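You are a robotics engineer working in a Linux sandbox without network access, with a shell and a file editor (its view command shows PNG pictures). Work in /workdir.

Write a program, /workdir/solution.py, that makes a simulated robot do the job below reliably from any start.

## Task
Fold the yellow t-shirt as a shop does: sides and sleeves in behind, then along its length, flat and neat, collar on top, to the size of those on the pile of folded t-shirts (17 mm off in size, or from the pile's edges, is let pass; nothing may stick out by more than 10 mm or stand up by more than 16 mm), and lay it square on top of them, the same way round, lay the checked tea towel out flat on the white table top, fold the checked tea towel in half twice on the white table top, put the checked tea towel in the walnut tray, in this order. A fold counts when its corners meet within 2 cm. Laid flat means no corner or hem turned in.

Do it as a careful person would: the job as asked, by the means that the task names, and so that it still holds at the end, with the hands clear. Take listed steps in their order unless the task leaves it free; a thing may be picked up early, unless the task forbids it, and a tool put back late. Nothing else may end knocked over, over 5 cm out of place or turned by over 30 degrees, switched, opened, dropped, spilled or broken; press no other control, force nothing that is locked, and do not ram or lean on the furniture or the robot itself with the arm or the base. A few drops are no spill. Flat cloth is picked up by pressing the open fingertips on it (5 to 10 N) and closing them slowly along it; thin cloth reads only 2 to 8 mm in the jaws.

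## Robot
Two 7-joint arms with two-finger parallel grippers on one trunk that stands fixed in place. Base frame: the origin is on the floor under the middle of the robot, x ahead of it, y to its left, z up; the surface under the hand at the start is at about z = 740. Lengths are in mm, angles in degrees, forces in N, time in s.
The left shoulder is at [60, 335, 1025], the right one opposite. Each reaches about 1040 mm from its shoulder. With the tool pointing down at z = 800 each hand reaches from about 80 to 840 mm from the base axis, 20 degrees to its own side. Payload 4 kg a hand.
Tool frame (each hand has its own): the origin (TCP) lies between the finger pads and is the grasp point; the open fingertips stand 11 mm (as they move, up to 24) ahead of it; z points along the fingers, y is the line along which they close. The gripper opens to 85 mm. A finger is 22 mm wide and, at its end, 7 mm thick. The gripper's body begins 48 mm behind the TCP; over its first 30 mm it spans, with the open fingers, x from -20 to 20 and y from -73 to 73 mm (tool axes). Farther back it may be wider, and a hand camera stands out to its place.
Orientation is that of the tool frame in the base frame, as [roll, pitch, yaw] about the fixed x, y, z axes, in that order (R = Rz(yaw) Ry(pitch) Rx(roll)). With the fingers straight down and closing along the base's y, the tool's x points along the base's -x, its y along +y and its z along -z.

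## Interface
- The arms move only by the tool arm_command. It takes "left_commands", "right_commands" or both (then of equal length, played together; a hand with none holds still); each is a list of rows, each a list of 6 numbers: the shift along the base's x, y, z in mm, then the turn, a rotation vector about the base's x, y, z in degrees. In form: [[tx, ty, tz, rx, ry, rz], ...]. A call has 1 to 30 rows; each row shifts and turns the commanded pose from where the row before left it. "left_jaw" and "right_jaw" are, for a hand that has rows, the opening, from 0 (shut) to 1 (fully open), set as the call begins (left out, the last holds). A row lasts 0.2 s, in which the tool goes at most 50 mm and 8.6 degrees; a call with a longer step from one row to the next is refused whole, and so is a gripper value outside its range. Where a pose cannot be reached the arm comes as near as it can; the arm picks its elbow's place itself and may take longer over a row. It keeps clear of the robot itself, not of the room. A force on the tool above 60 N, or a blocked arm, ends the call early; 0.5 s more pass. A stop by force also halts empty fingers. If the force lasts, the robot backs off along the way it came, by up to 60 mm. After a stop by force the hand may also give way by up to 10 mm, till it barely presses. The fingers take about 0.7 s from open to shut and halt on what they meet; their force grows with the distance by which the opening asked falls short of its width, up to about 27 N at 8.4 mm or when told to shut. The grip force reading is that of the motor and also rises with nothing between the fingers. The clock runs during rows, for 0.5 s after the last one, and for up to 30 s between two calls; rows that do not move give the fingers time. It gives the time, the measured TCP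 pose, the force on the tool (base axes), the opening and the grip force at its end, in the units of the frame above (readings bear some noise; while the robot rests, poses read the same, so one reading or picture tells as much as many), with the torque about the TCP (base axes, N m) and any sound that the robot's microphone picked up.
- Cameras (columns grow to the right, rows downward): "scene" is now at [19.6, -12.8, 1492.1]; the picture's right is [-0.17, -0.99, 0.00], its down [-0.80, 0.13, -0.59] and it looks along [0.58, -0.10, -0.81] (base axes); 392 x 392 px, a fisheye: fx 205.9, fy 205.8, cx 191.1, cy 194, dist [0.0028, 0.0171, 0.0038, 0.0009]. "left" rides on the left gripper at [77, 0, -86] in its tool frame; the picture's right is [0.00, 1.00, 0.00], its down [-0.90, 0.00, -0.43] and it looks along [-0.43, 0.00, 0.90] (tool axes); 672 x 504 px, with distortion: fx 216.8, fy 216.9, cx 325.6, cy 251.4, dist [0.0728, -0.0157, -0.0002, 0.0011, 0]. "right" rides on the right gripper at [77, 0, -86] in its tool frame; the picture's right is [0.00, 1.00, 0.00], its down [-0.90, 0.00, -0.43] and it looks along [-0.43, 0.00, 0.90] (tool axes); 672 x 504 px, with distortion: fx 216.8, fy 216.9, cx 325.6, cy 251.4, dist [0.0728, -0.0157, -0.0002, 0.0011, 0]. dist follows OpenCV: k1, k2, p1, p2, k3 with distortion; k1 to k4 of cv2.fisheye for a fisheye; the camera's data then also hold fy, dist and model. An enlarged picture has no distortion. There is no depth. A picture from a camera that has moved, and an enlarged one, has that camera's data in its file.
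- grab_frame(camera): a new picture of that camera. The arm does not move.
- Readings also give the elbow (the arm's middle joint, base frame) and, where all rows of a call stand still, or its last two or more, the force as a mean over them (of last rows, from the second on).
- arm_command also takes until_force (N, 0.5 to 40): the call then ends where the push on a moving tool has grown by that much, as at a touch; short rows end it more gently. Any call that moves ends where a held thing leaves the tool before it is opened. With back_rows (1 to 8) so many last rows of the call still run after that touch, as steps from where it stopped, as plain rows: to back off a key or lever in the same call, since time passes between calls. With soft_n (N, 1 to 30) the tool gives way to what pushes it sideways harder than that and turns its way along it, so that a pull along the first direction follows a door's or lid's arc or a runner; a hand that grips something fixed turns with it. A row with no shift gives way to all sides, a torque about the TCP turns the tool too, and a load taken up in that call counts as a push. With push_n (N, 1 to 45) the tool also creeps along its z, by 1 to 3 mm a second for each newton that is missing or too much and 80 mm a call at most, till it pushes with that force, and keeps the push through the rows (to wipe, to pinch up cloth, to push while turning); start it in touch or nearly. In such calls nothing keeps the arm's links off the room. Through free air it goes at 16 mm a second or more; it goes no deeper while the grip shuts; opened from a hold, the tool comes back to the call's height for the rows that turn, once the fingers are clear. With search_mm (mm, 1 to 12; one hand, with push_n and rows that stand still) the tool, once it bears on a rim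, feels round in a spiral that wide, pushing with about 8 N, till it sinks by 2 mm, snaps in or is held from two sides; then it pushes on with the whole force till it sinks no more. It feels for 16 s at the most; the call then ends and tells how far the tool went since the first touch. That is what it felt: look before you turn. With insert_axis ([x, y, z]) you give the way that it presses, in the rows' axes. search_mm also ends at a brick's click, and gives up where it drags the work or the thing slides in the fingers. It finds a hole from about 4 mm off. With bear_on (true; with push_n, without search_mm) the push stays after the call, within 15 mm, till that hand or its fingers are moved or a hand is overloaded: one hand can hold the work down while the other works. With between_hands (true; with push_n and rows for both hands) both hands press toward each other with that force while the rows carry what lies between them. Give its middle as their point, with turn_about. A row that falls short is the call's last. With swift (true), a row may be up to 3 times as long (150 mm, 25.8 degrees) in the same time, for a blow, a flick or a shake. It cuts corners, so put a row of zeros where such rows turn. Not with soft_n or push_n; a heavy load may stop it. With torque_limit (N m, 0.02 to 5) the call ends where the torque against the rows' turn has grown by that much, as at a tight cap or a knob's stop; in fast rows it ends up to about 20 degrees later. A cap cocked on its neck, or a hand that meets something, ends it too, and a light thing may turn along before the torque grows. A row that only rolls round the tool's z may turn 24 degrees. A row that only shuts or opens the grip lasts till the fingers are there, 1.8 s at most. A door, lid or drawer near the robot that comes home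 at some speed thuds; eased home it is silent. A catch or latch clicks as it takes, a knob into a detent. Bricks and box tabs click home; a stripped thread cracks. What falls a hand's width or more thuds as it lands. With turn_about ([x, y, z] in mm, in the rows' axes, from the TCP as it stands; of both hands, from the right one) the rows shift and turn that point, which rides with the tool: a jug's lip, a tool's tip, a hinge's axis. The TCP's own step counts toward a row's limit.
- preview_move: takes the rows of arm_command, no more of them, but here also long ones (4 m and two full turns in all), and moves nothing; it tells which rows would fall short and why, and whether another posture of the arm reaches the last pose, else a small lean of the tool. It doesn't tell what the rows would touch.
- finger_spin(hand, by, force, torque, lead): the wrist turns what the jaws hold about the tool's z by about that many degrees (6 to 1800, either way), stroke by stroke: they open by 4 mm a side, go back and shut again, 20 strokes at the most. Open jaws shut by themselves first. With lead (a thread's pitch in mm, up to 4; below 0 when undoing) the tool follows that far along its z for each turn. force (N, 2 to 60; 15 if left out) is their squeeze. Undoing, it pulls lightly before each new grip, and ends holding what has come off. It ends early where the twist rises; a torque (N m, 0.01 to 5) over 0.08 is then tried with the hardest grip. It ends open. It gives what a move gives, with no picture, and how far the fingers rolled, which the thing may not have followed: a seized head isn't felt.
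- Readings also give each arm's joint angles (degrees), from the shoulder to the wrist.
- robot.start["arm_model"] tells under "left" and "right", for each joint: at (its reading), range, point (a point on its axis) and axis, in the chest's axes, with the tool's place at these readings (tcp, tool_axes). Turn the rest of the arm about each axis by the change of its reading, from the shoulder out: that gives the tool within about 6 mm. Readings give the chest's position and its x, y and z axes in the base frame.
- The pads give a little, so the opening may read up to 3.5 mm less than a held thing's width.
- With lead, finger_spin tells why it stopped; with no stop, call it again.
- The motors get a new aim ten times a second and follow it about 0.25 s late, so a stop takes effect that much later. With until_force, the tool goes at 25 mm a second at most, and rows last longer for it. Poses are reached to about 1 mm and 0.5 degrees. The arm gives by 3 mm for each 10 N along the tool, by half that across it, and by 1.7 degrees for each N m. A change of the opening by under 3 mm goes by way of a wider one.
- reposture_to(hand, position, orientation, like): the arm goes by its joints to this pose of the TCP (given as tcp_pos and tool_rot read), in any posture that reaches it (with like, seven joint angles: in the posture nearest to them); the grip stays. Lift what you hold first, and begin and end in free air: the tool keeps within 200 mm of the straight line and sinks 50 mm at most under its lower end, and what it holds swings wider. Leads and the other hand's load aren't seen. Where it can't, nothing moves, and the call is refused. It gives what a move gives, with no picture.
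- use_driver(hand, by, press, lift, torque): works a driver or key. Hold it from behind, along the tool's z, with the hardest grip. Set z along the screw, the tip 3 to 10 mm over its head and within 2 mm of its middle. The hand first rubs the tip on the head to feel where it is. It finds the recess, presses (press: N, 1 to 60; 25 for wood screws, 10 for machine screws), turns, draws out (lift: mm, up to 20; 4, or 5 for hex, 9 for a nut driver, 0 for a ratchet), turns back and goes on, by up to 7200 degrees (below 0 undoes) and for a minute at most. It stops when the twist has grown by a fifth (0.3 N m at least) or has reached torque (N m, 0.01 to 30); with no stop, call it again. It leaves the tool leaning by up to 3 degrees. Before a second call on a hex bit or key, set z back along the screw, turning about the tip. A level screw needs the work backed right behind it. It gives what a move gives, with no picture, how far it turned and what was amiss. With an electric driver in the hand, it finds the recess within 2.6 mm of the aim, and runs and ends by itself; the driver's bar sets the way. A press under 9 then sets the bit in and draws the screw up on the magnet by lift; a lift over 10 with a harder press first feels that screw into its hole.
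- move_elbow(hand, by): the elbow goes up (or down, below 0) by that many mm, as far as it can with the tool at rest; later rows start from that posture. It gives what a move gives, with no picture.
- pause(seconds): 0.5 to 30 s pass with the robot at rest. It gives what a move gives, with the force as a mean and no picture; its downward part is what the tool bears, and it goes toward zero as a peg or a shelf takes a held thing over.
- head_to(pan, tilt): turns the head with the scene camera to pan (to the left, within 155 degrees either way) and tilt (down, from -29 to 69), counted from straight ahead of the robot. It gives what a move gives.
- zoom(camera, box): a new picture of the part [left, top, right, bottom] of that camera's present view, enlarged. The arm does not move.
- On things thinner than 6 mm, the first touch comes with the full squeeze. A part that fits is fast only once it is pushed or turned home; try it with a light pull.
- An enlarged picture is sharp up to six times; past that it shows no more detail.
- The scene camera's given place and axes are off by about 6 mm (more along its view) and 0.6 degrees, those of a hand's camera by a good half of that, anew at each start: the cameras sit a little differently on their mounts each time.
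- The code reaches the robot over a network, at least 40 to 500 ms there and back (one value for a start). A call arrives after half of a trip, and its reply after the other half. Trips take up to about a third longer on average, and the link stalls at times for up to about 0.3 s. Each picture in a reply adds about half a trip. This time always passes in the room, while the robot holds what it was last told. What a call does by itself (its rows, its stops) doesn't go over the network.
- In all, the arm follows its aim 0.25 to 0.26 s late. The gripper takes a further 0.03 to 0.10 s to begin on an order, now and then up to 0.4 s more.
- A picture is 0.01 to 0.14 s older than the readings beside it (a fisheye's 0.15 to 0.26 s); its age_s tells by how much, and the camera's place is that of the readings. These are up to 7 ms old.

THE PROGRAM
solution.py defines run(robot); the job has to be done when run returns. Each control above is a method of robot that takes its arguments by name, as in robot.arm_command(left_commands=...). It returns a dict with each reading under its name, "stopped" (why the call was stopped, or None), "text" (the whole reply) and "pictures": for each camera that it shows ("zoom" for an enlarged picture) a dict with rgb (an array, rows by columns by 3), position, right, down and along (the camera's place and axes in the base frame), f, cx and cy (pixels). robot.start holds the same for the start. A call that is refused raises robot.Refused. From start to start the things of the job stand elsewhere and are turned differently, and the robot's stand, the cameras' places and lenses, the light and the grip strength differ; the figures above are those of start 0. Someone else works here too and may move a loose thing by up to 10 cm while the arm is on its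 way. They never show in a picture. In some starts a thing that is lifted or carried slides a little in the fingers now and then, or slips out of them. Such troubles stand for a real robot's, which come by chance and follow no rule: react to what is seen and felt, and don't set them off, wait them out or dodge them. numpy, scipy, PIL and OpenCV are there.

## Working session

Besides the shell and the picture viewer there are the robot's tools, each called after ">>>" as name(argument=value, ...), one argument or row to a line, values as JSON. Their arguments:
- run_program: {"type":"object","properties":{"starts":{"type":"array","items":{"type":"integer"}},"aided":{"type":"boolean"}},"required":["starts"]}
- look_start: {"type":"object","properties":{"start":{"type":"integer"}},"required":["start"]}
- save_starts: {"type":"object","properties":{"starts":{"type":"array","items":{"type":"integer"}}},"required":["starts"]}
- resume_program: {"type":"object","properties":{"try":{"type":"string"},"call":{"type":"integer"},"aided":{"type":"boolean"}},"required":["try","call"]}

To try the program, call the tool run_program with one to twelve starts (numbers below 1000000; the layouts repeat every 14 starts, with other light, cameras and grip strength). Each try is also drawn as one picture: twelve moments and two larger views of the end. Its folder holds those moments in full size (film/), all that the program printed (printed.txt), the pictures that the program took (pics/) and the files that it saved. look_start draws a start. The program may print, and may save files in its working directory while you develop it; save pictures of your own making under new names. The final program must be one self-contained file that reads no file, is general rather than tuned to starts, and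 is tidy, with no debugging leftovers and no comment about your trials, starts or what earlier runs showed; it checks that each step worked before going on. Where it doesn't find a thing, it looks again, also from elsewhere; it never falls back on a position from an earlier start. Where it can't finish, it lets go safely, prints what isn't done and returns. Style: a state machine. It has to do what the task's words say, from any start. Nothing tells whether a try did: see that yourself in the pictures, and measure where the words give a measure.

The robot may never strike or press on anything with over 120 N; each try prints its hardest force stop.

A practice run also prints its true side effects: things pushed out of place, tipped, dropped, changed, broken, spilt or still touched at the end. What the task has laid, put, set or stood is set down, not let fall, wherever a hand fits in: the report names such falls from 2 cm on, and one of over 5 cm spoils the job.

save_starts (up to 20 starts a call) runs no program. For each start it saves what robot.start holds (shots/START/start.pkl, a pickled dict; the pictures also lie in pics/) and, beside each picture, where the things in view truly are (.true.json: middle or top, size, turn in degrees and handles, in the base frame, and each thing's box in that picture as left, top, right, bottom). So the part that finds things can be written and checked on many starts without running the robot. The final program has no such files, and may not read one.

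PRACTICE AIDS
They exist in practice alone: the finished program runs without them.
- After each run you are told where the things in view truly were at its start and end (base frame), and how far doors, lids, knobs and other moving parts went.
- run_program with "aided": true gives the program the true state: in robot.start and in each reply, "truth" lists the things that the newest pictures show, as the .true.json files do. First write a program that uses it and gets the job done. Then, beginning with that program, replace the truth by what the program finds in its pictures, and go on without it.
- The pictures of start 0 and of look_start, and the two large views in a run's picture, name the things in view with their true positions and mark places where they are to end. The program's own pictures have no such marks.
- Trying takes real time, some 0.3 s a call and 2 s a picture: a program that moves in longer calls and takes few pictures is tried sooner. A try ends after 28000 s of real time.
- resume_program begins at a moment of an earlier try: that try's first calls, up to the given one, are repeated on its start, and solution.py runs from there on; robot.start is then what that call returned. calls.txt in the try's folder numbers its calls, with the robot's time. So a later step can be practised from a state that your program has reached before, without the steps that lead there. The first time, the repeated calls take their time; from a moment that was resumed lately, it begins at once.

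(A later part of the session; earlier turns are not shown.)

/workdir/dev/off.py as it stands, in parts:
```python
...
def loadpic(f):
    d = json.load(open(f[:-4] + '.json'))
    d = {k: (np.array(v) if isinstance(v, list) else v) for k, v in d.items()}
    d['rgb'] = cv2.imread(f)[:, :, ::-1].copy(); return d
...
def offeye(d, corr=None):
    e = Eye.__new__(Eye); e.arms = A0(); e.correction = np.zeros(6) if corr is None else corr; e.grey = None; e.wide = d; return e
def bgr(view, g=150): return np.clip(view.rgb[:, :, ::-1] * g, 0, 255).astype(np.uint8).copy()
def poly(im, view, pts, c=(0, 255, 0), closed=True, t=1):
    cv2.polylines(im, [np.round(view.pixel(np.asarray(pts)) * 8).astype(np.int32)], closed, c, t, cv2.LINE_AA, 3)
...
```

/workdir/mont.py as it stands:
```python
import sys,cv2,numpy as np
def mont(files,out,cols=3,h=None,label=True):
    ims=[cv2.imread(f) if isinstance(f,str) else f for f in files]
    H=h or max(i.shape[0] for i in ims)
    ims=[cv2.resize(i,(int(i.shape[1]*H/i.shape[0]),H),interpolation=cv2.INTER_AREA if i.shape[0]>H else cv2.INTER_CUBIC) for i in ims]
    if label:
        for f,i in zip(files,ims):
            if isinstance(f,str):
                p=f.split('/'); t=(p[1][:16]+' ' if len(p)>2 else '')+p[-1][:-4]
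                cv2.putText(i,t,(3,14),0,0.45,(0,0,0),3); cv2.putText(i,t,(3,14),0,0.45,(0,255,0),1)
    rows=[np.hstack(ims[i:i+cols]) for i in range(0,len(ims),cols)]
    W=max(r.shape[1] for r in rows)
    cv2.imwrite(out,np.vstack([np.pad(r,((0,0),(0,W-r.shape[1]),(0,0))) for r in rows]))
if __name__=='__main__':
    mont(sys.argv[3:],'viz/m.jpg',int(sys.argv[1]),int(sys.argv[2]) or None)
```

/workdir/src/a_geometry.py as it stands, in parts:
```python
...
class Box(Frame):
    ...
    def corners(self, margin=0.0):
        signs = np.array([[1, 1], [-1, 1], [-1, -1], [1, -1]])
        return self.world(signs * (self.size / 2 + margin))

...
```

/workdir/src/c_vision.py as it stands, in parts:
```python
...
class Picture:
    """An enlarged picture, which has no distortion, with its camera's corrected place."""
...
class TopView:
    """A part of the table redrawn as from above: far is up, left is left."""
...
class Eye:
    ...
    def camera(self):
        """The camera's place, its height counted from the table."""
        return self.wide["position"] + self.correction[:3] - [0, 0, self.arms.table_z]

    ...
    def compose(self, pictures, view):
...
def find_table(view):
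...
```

View /workdir/viz/m0.jpg

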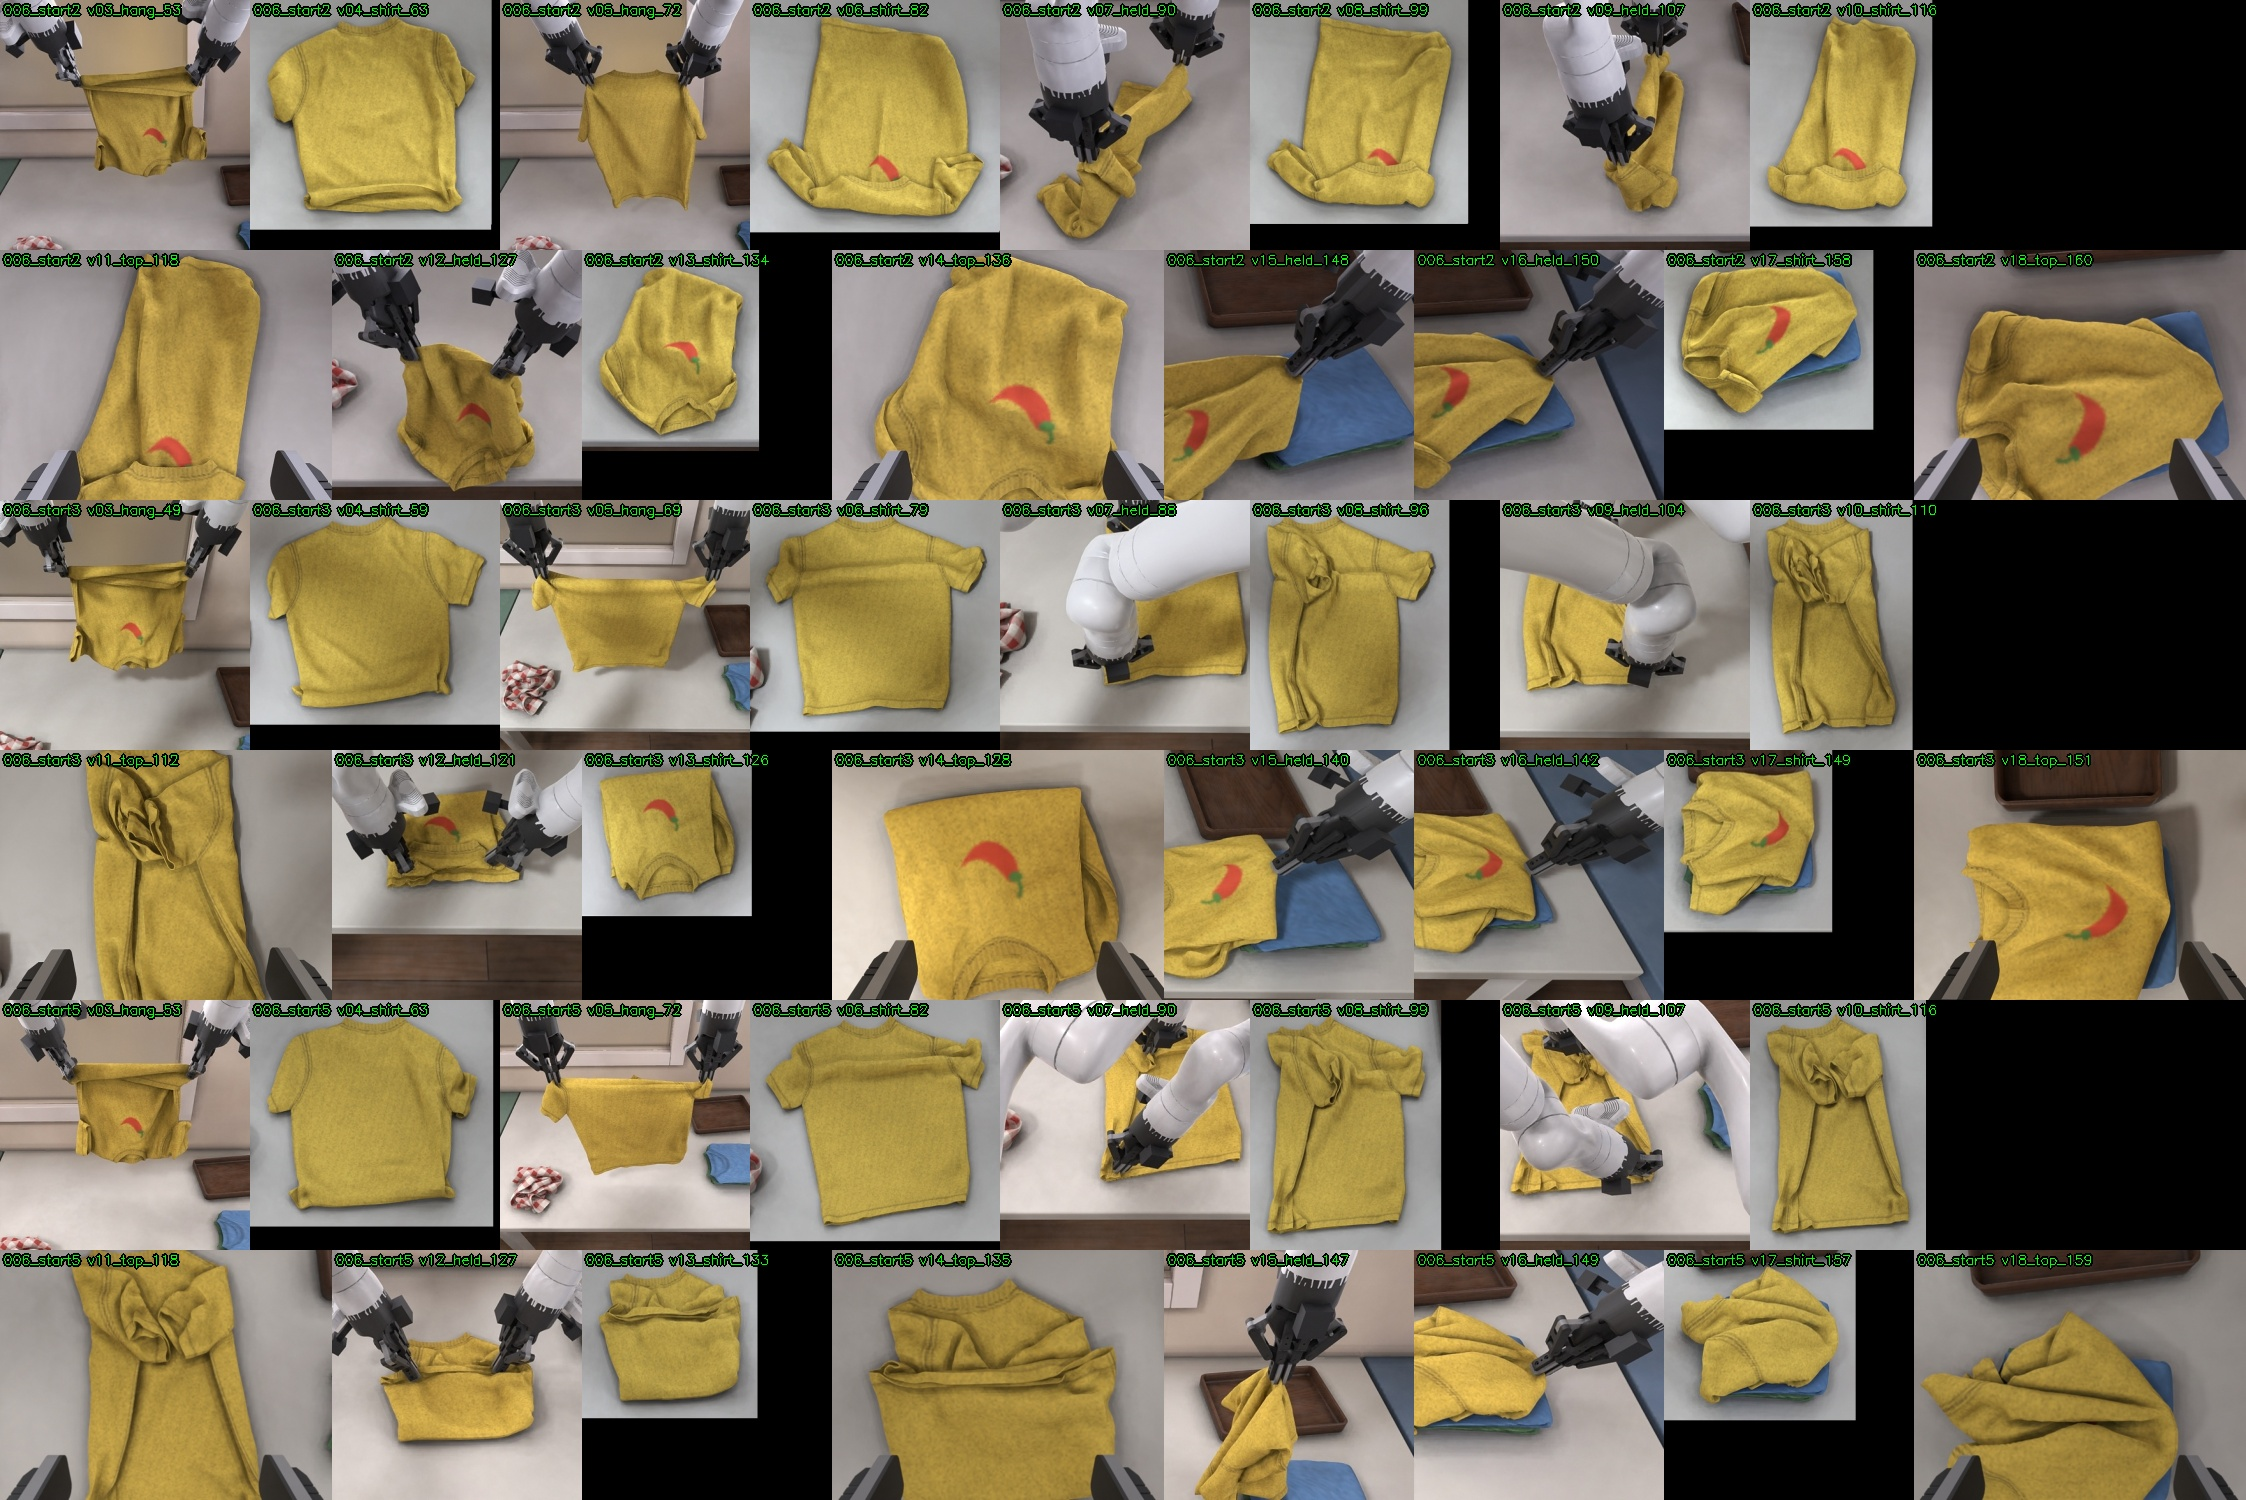

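View /workdir/viz/m1.jpg

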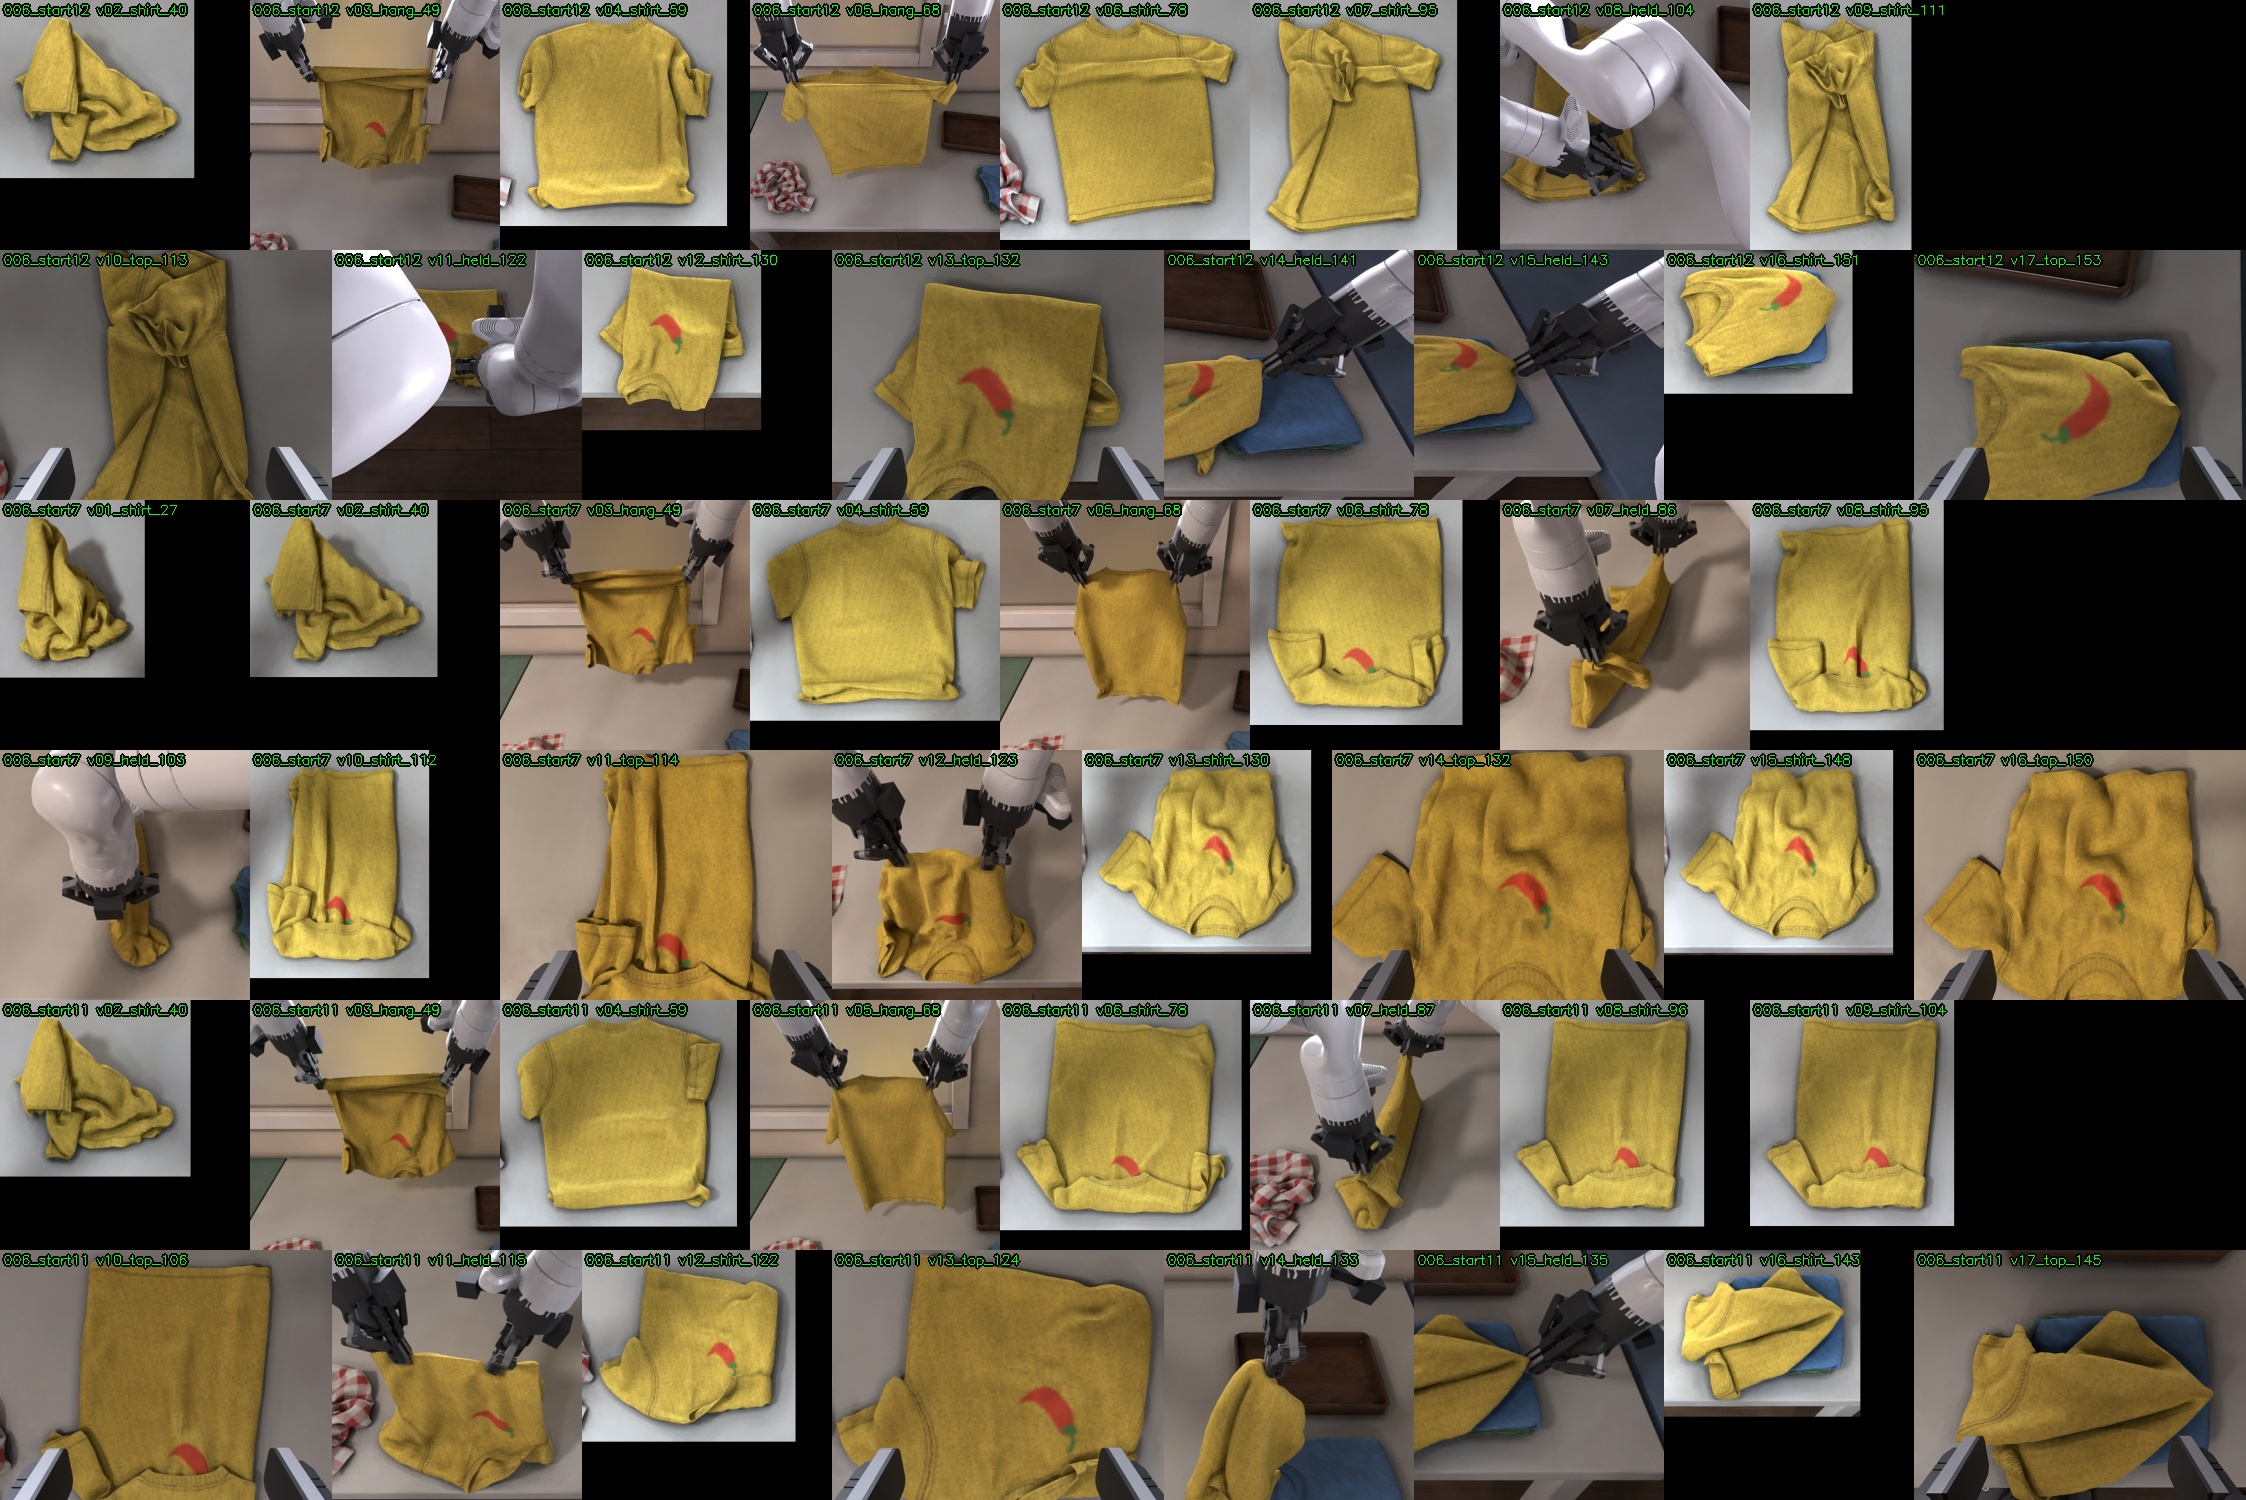

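```bash
cd /workdir && for s in 0 1 2 3 5 7 11 12; do echo -n "$s: "; grep -h "T yellow" runs/006_start$s/log.txt | sed -E "s/.*'top_z': ([0-9]+).*/\1/" | awk '{printf "%d ", $1-740}'; echo; done; grep -h "T yellow" runs/006_start3/log.txt | sed -n 13p; grep -h "T folded" runs/006_start3/log.txt; grep -B12 -m1 SETBACK runs/006_start6/log.txt | cut -c1-190;  grep -B8 -m1 SETBACK runs/006_start10/log.txt | cut -c1-260; python3 mont.py 5 360 runs/006_start4/c01[4-7]*.png runs/006_start13/c01[4-6]*.png runs/006_start6/v0[1-3]*.jpg
```

```text
0: 103 95 474 38 454 32 189 38 200 45 45 230 35 35 325 86 86 86 
1: 103 100 463 31 414 35 32 32 38 45 45 45 39 39 327 102 100 100 
2: 103 99 475 33 453 37 194 32 192 37 37 235 42 42 121 81 81 81 
3: 103 97 464 35 414 29 35 36 43 42 42 40 36 36 122 83 81 81 
5: 103 91 469 32 415 33 33 41 46 41 41 43 41 41 317 96 97 97 
7: 103 95 469 40 457 31 191 34 193 32 32 232 42 42 40 40 
11: 103 96 467 32 449 37 190 32 32 32 226 52 52 321 90 91 91 
12: 103 97 469 35 416 30 44 39 45 45 40 39 39 141 89 90 90 
   T yellow {'own_corners': [[431, -128, 742], [432, 41, 747], [499, 13, 751], [471, -10, 745]], 'neck': [394, -13, 742], 'lies_open': 0.34, 'top_z': 776, 'corners': [[391, 68, 759], [427, -131, 751], [616, -93, 760], [593, 115, 744]], 'centre': [510, -1, 751]}
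   T folded {'centre': [492, -458, 771], 'yaw': 4}
   T folded {'centre': [492, -458, 771], 'yaw': 4}
55 arm_command real 13.7 (314) sim 84.5 rows 3 {'push_n': 7.0} 
      l [641.5, 98.8, 764.6] F[-0.5, 0.9, 5.9] w44.1 g1 q[13, 61, -18, 63, 18, 59, 20]
      r [697.2, -111.3, 763.2] F[-0.8, 0.4, 4.4] w44.5 g1 q[27, 67, 24, 48, -24, 69, -87]
56 arm_command real 73.5 (387) sim 90.0 rows 1 {'left_jaw': 0.0, 'right_jaw': 0.0, 'push_n': 7.0} 
      l [641.3, 96.8, 766.9] F[-0.6, -0.8, 6.5] w8.1 g5 q[13, 60, -18, 63, 18, 58, 20]
      r [697.5, -111.1, 765.4] F[-0.1, -0.9, 6.3] w5.0 g27 q[27, 67, 24, 47, -23, 69, -87]
57 arm_command real 14.0 (401) sim 91.0 rows 2 {'left_jaw': 0.0, 'right_jaw': 0.0} 
      l [641.3, 98.0, 767.2] F[-1.3, -0.9, 4.2] w7.7 g5 q[13, 60, -18, 63, 18, 59, 20]
      r [697.5, -111.2, 765.5] F[-0.3, -0.5, 5.5] w5.0 g27 q[27, 67, 24, 48, -23, 69, -87]
58 arm_command real 38.3 (439) sim 93.6 rows 11  stopped in row 10 (left hand): the held thing left the tool; the commanded pose is now the measured one
      l [704.9, 107.0, 1108.1] F[-0.8, 0.8, 4.6] w0.0 g20 q[15, 46, -17, 30, 14, 90, 39]
      r [723.8, -109.4, 1102.6] F[-0.9, -0.8, 3.1] w4.5 g27 q[25, 45, 26, 32, -22, 86, -99]
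SETBACK stopped in row 10 (left hand): the held thing left the tool; the commanded pose is now the measured one
      r [742.6, -170.2, 767.0] F[0.7, 0.5, 3.0] w3.3 g37 q[-3, 72, -13, 41, -19, 69, 13]
105 arm_command real 9.9 (1085) sim 178.6 rows 2 {'right_jaw': 0.35, 'left_jaw': 0.35} 
      l [419.1, -172.7, 775.1] F[0.2, 0.5, 0.4] w29.4 g0 q[66, 75, 2, 32, 22, 93, -60]
      r [742.2, -170.8, 772.2] F[0.2, -0.1, 0.6] w30.5 g0 q[-3, 72, -12, 40, -19, 70, 12]
106 arm_command real 6.8 (1092) sim 179.8 rows 4  
      l [419.3, -174.4, 777.3] F[-0.2, -0.2, 0.1] w29.4 g0 q[66, 74, 2, 33, 22, 92, -60]
      r [742.6, -180.7, 783.8] F[-0.2, 0.4, -0.7] w30.5 g0 q[-4, 71, -13, 41, -19, 71, 13]
     !! left hand out of reach, approached as far as the arm can: row 1 (row 1: the arm would meet the other arm; short by 12.0 mm and 2.0 degrees)
SETBACK a hand fell short of its path
```

View /workdir/viz/m.jpg

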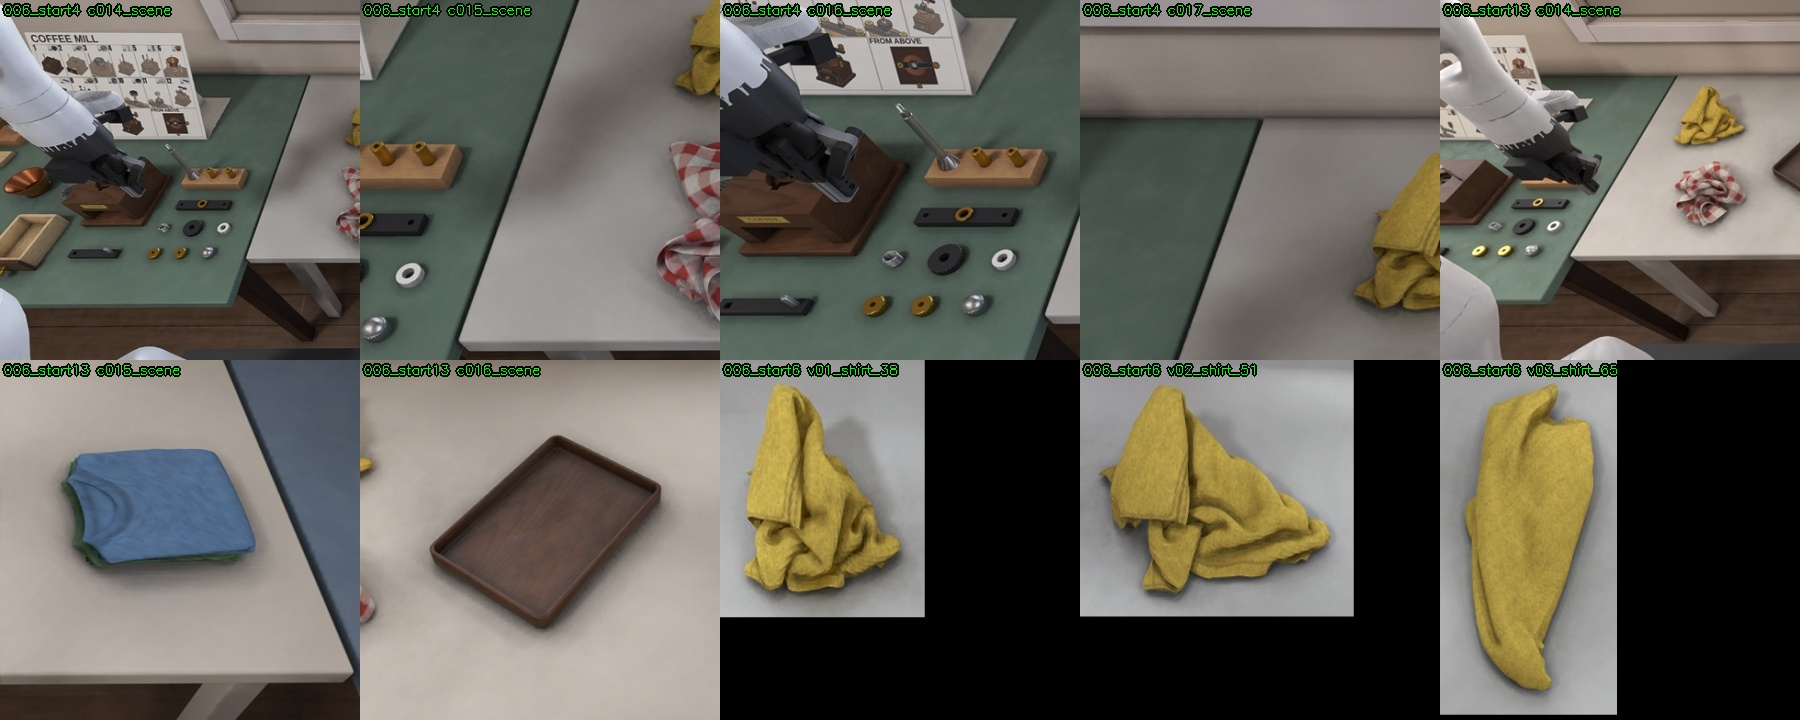

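```bash
cd /workdir && cat dev/off.py dev/grips.py dev/fake3.py; head -42 runs/006_start4/log.txt | cut -c1-170; grep -h "T check" runs/005_start15/log.txt | sed -E "s/.*'top_z': ([0-9]+).*/\1/" | awk '{printf "%d ", $1-740}'; python3 dev/grips.py 006 | head -30
```

```text
import sys, glob, json, pickle, re, os
sys.path.insert(0, '/workdir')
exec(compile(''.join(open(f).read() for f in sorted(glob.glob('/workdir/src/*.py'))), 'SRC', 'exec'))
from mont import mont
def loadpic(f):
    d = json.load(open(f[:-4] + '.json'))
    d = {k: (np.array(v) if isinstance(v, list) else v) for k, v in d.items()}
    d['rgb'] = cv2.imread(f)[:, :, ::-1].copy(); return d
class A0: table_z = 740.0
def offeye(d, corr=None):
    e = Eye.__new__(Eye); e.arms = A0(); e.correction = np.zeros(6) if corr is None else corr; e.grey = None; e.wide = d; return e
def bgr(view, g=150): return np.clip(view.rgb[:, :, ::-1] * g, 0, 255).astype(np.uint8).copy()
def poly(im, view, pts, c=(0, 255, 0), closed=True, t=1):
    cv2.polylines(im, [np.round(view.pixel(np.asarray(pts)) * 8).astype(np.int32)], closed, c, t, cv2.LINE_AA, 3)
def dot(im, view, p, c=(255, 0, 0), txt=None, r=3):
    q = tuple(int(round(v)) for v in view.pixel(np.asarray(p))); cv2.circle(im, q, r, c, -1)
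    if txt: cv2.putText(im, txt, (q[0] + 4, q[1] - 4), 0, 0.5, c, 1, cv2.LINE_AA)
def label(im, t, row=0):
    cv2.putText(im, t, (3, 14 + 16 * row), 0, 0.5, (0, 0, 0), 3); cv2.putText(im, t, (3, 14 + 16 * row), 0, 0.5, (0, 255, 0), 1); return im
np.set_printoptions(precision=1, suppress=True, linewidth=200)
def loadview(f):
    d = pickle.load(open(f, 'rb')); rgb = d['rgb'].astype(np.float32)
    v = TopView(d['high'] - (np.array(rgb.shape[:2]) - 0.5) * d['mm'], d['high'], d['mm'], d.get('height', 0), d['camera']); v.paint(rgb)
    return v, Box(d['table'][0], 0, d['table'][1]), d['truth']
import re,sys,glob
def calls(f):
    out=[]
    for l in open(f):
        m=re.match(r'(\d+) (\w+) real',l)
        if m: out.append(dict(n=int(m[1]),name=m[2],line=l,h={},after=[]))
        elif out:
            m=re.match(r'\s+([lr]) (\[.*?\]) F(\[.*?\]) w(\S+) g(\S+) q(\[.*\])',l)
            if m: out[-1]['h'][m[1]]=dict(p=eval(m[2]),F=eval(m[3]),w=float(m[4]),g=float(m[5]),q=eval(m[6]))
            else: out[-1]['after'].append(l)
    return out
if __name__=='__main__':
  for d in sorted(glob.glob(f'runs/{sys.argv[1]}_*')):
    C=[c for c in calls(d+'/log.txt') if c['name']=='arm_command']; s=d[9:]+': '
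    for i,c in enumerate(C):
        if 'push_n' in c['line'] and "jaw': 0.0" in c['line']:
            s+=f"[{c['n']}"
            for h,v in c['h'].items():
                seq=[v]
                for e in C[i+1:]:
                    if re.search(r"jaw': 0\.[1-9]",e['line']) or h not in e['h']: break
                    seq.append(e['h'][h])
                s+=f" {h}{v['w']}/{v['g']:.0f}"+(f">{seq[-1]['w']}/{seq[-1]['g']:.0f}" if abs(seq[-1]['w']-v['w'])>1 or abs(seq[-1]['g']-v['g'])>8 else '')
            s+='] '
    print(s)
# scripted-shape dry run: checks planning feasibility per layout
import sys, os, cv2, numpy as np
sys.path.insert(0, '/workdir/dev'); from fake import Fake
YC = {0:-40,1:-40,2:110,3:-90,4:-190,5:-40,6:-90,7:10,8:-90,9:-40,10:-190,11:110,12:-90,13:110}
PILE = {0:(603,-457,28),1:(478,-412,4),2:(585,-280,14),3:(492,-458,4),4:(535,-590,15),5:(581,-371,-2),6:(523,-525,-13),7:(511,-268,-2),8:(495,-508,2),9:(579,-348,13),10:(557,-553,22),11:(475,-215,2),12:(488,-487,3),13:(573,-301,3)}
def load(n):
    d = f'/tmp/fake_start{n}'; os.system(f'rm -rf {d}; mkdir {d}'); os.chdir(d)
    g = {'__name__': 'sol'}; exec(compile(open('/workdir/solution.py').read(), '/workdir/solution.py', 'exec'), g)
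    D = g['DevBench']; D.held = D.hung = D.top = lambda *a: None
    def setup(robot):
        A = g['Arms'](robot)
        for h in g['HANDS']: A.reset_posture(h)
        B = D(A); B.table = g['Box']((699, YC[n % 14]), 0, (690, 1190)); p = PILE[n % 14]; B.pile = g['Box'](p[:2], p[2] + 90, (229, 189)); B.choose_zone()
        B.cloth_borders = {'towel': np.array([[500., 700]])}; return A, B
    g['setup'] = setup
    fw = g['Arms'].first_workable
    def first(s, plans):
        plan = fw(s, plans); print('  plan cost %.0f' % min(c for c, _ in plans), {h[0]: [np.round(t[i]).astype(int).tolist() for i in (0,)] + [np.round(s.within_reach(h, t[-1])).astype(int).tolist()] for h, t in plan.items()}); return plan
    g['Arms'].first_workable = first
    lg = g['log']; g['log'] = lambda *a: (print(*a) if a[0] in ('SETBACK', 'VARIANT') or 'Traceback' in str(a[0]) else None, lg(*a))
    return g
def synth(g, pts):
    v = g['TopView'](pts.min(0) - 40, pts.max(0) + 40, 1.0, 0, np.array([20, 0, 750.])); m = np.zeros(v.shape, np.uint8)
    cv2.fillPoly(m, [v.pixel(pts).astype(np.int32)], 1); v.paint(np.ones(v.shape + (3,), np.float32)); return v, m > 0
if __name__ == '__main__':
  for n in map(int, sys.argv[1:]):
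    g = load(n); way = 'F' if n in (0, 2, 4, 7, 10, 11) else 'H' if n in (1, 5, 13) else 'S'; k = [0]
    half = np.array([(0,151),(262,157),(250,198),(342,243),(395,130),(428,62),(435,50),(421,0)], float); T = np.vstack([half, half[-2::-1] * [1, -1]])
    def look(B, name):
        y0 = B.zone.origin[1]; i = k[0]; k[0] += 1; Fr = g['Frame']
        if i == 0: return synth(g, np.array([[600, y0 + 100], [700, y0 - 110], [800, y0 + 100.]]))
        if i == 1: return synth(g, Fr((345, y0), 0).world(np.clip(T, [70, -300], 500)))
        F = Fr((830, y0), 180) if way == 'F' else Fr((400, y0), 0); sg = -1 if way == 'F' and n % 4 == 0 else 1
        S = [T, np.clip(T, [0, -300], [500, 94]) * [1, sg], np.clip(T, [0, -94], [500, 94]), np.clip(T, [206, -94], [500, 94])][min(3, i - 2)]
        return synth(g, F.world(S - ([229, 0] if way == 'S' and i >= 5 else np.zeros(2))))
    g['DevBench'].look = look; f = Fake(n); g['run'](f); print(n, 'sim', f.t)
1 reposture_to real 6.0 (6) sim 6.5 rows 0 {'hand': 'left'} 
      l [379.9, 520.7, 994.0] F[-0.7, -0.3, 0.1] w85.2 g0 q[-31, 12, 0, 103, 0, 65, 31]
2 reposture_to real 6.9 (13) sim 12.9 rows 0 {'hand': 'right'} 
      r [379.8, -520.3, 993.7] F[0.1, 1.0, 0.5] w85.4 g0 q[-29, 12, 2, 103, 0, 65, 32]
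3 head_to real 1.8 (15) sim 14.2 rows 0 {'pan': 0, 'tilt': 50} 
4 grab_frame real 1.5 (16)
5 arm_command real 2.9 (19) sim 17.2 rows 11 {'left_jaw': 0.0, 'right_jaw': 0.0} 
      l [429.0, 190.1, 884.9] F[0.1, -0.4, -0.6] w0.1 g22 q[15, 24, -7, 110, 4, 46, -50]
      r [429.0, -191.5, 881.5] F[0.1, 0.6, 0.0] w0.1 g23 q[17, 24, -5, 110, 3, 46, -49]
6 zoom real 1.3 (20)
7 zoom real 1.1 (21)
8 arm_command real 3.5 (25) sim 20.0 rows 8 {'left_jaw': 0.0, 'right_jaw': 0.0} 
      l [651.9, 189.4, 887.5] F[0.2, 0.1, -0.1] w0.1 g22 q[10, 48, -7, 62, 6, 70, -34]
      r [649.7, -189.2, 883.6] F[0.2, 0.0, 0.1] w0.1 g22 q[10, 48, -6, 63, 5, 68, -34]
9 zoom real 1.8 (27)
10 zoom real 1.1 (28)
11 arm_command real 4.6 (32) sim 23.8 rows 10  
      l [378.8, 519.0, 993.5] F[-0.5, -0.3, 0.0] w0.1 g22 q[-35, 12, -5, 103, 2, 65, 29]
      r [378.7, -520.8, 994.1] F[0.2, 0.6, 0.6] w0.1 g23 q[-35, 12, -5, 103, 1, 65, 30]
12 zoom real 1.2 (34)
13 zoom real 1.1 (35)
14 zoom real 1.0 (36)
15 zoom real 1.7 (38)
16 zoom real 1.5 (39)
17 zoom real 1.0 (40)
18 zoom real 1.0 (41)
Traceback (most recent call last):
  File "solution.py", line 1184, in run
    try: exp(robot)
         ~~~^^^^^^^
  File "solution.py", line 1253, in exp
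    s = start_number(); A, B = setup(robot); y0 = B.zone.origin[1]
                               ~~~~~^^^^^^^
  File "solution.py", line 1191, in setup
    B.pile = find_pile(B.close_view(B.pile.corners(), 60, 420), B.table, 42); B.tray = find_tray(B.close_view(B.tray.corners(), 60, 480), B.table)
             ~~~~~~~~~^^^^^^^^^^^^^^^^^^^^^^^^^^^^^^^^^^^^^^^^^^^^^^^^^^^^^^
  File "solution.py", line 661, in find_pile
    raise Setback("the pile is not in view")
<run_path>.Setback: the pile is not in view

62 34 294 23 272 14 14 396 23 272 13 277 13 13 399 18 396 20 18 398 31 487 34 279 20 484 29 277 34 282 23 474 34 start0: [36 l6.4/13] [50 l4.3/26 r5.3/18] [70 l4.9/7>3.9/5 r5.5/3>3.8/27] [90 l6.6/6 r3.6/27] [107 l7.1/16 r2.6/11] [125 l5.8/16 r4.5/26] [143 r4.3/27] 
start1: [36 l6.4/10] [49 l3.2/29 r4.8/30] [69 l4.2/9 r2.4/29] [88 l4.8/30 r4.7/9] [104 l4.0/7 r4.9/18] [121 l4.1/30 r3.7/30] [137 r4.2/30] 
start10: [44 r3.9/37] [57 l3.8/37 r4.3/37] [77 l4.3/5>2.8/36 r4.4/8] [100 l5.0/25 r3.3/37] 
start11: [32 l6.5/22] [45 l3.2/42 r6.9/11] [64 l2.8/42 r2.6/42] [84 l7.7/7>5.2/42 r3.1/41] [112 l3.1/42 r3.3/40] [130 r3.8/9] 
start12: [32 l6.2/22] [45 l4.8/14>3.7/23 r4.8/22] [64 l3.9/8>3.6/22 r3.2/22] [84 l3.1/22 r1.9/1>0.0/17] [101 l3.6/22 r3.7/22] [119 l3.7/22 r5.5/5>3.7/22] [138 r3.4/22] 
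start13: 
start2: [36 l5.6/39] [49 l4.9/6>2.7/39 r4.3/39] [68 l3.9/13 r4.8/6>3.1/39] [87 l4.5/39 r3.7/39] [104 l4.3/39 r2.9/38] [124 l5.4/29 r7.1/9>3.9/39] 
start3: [32 l6.6/29] [45 l4.2/5>2.7/42 r4.0/42] [65 l3.9/42 r4.6/4>3.0/42] [85 l3.6/42 r3.3/42] [101 l2.7/7 r3.7/15] [118 l3.4/42 r2.1/42] 
start4: 
start5: [36 l7.3/14] [49 l4.1/33 r6.2/6] [68 l3.4/34 r3.3/34] [87 l3.8/34 r2.3/10] [104 l3.6/34 r3.8/34] [124 l4.4/34 r2.9/33] 
start6: [43 l6.2/27] [56 l8.1/5>0.0/19 r5.0/27] [91 l0.2/21 r4.3/3] [96 l0.1/22] [101 l0.0/22] 
start7: [32 l6.2/31] [45 l3.7/31 r4.9/31] [64 l4.4/5 r3.8/31] [83 l4.0/31 r3.5/31] [100 l3.6/31 r4.9/30] [120 l5.6/22 r6.9/12] 
```

```bash
cd /workdir && cat > dev/t4.py <<'EOF'
from off import *
from grips import calls
ims=[]
for d,ns in (('runs/006_start4',(12,13,14)),('runs/006_start13',(12,13,14)),('runs/006_start5',(12,13,14))):
    e=offeye(loadpic(d+'/c004_scene.png'))
    v=e.compose([Picture(loadpic(d+'/c%03d_scene.png'%n),e.correction) for n in ns],TopView(np.array((290,-900.)),(1100,900),2,0,e.camera()))
    t=find_table(v); im=bgr(v); poly(im,v,t.corners()); print(e.grey)
    white=(np.hypot(v.warmth, v.yellowness) < 0.09) & (v.value > 0.45)
    brown = (v.warmth > 0.15) & (v.yellowness > 0.02) & (v.yellowness < 0.5) & (v.value < 0.72)
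    ims+=[im,np.dstack([white*255,white*255,(white|brown)*255]).astype(np.uint8)]
mont(ims,'viz/m.jpg',2)
EOF
python3 dev/t4.py
```

```text
[117. 111. 106.]
[169. 160. 152.]
[201. 191. 185.]
```

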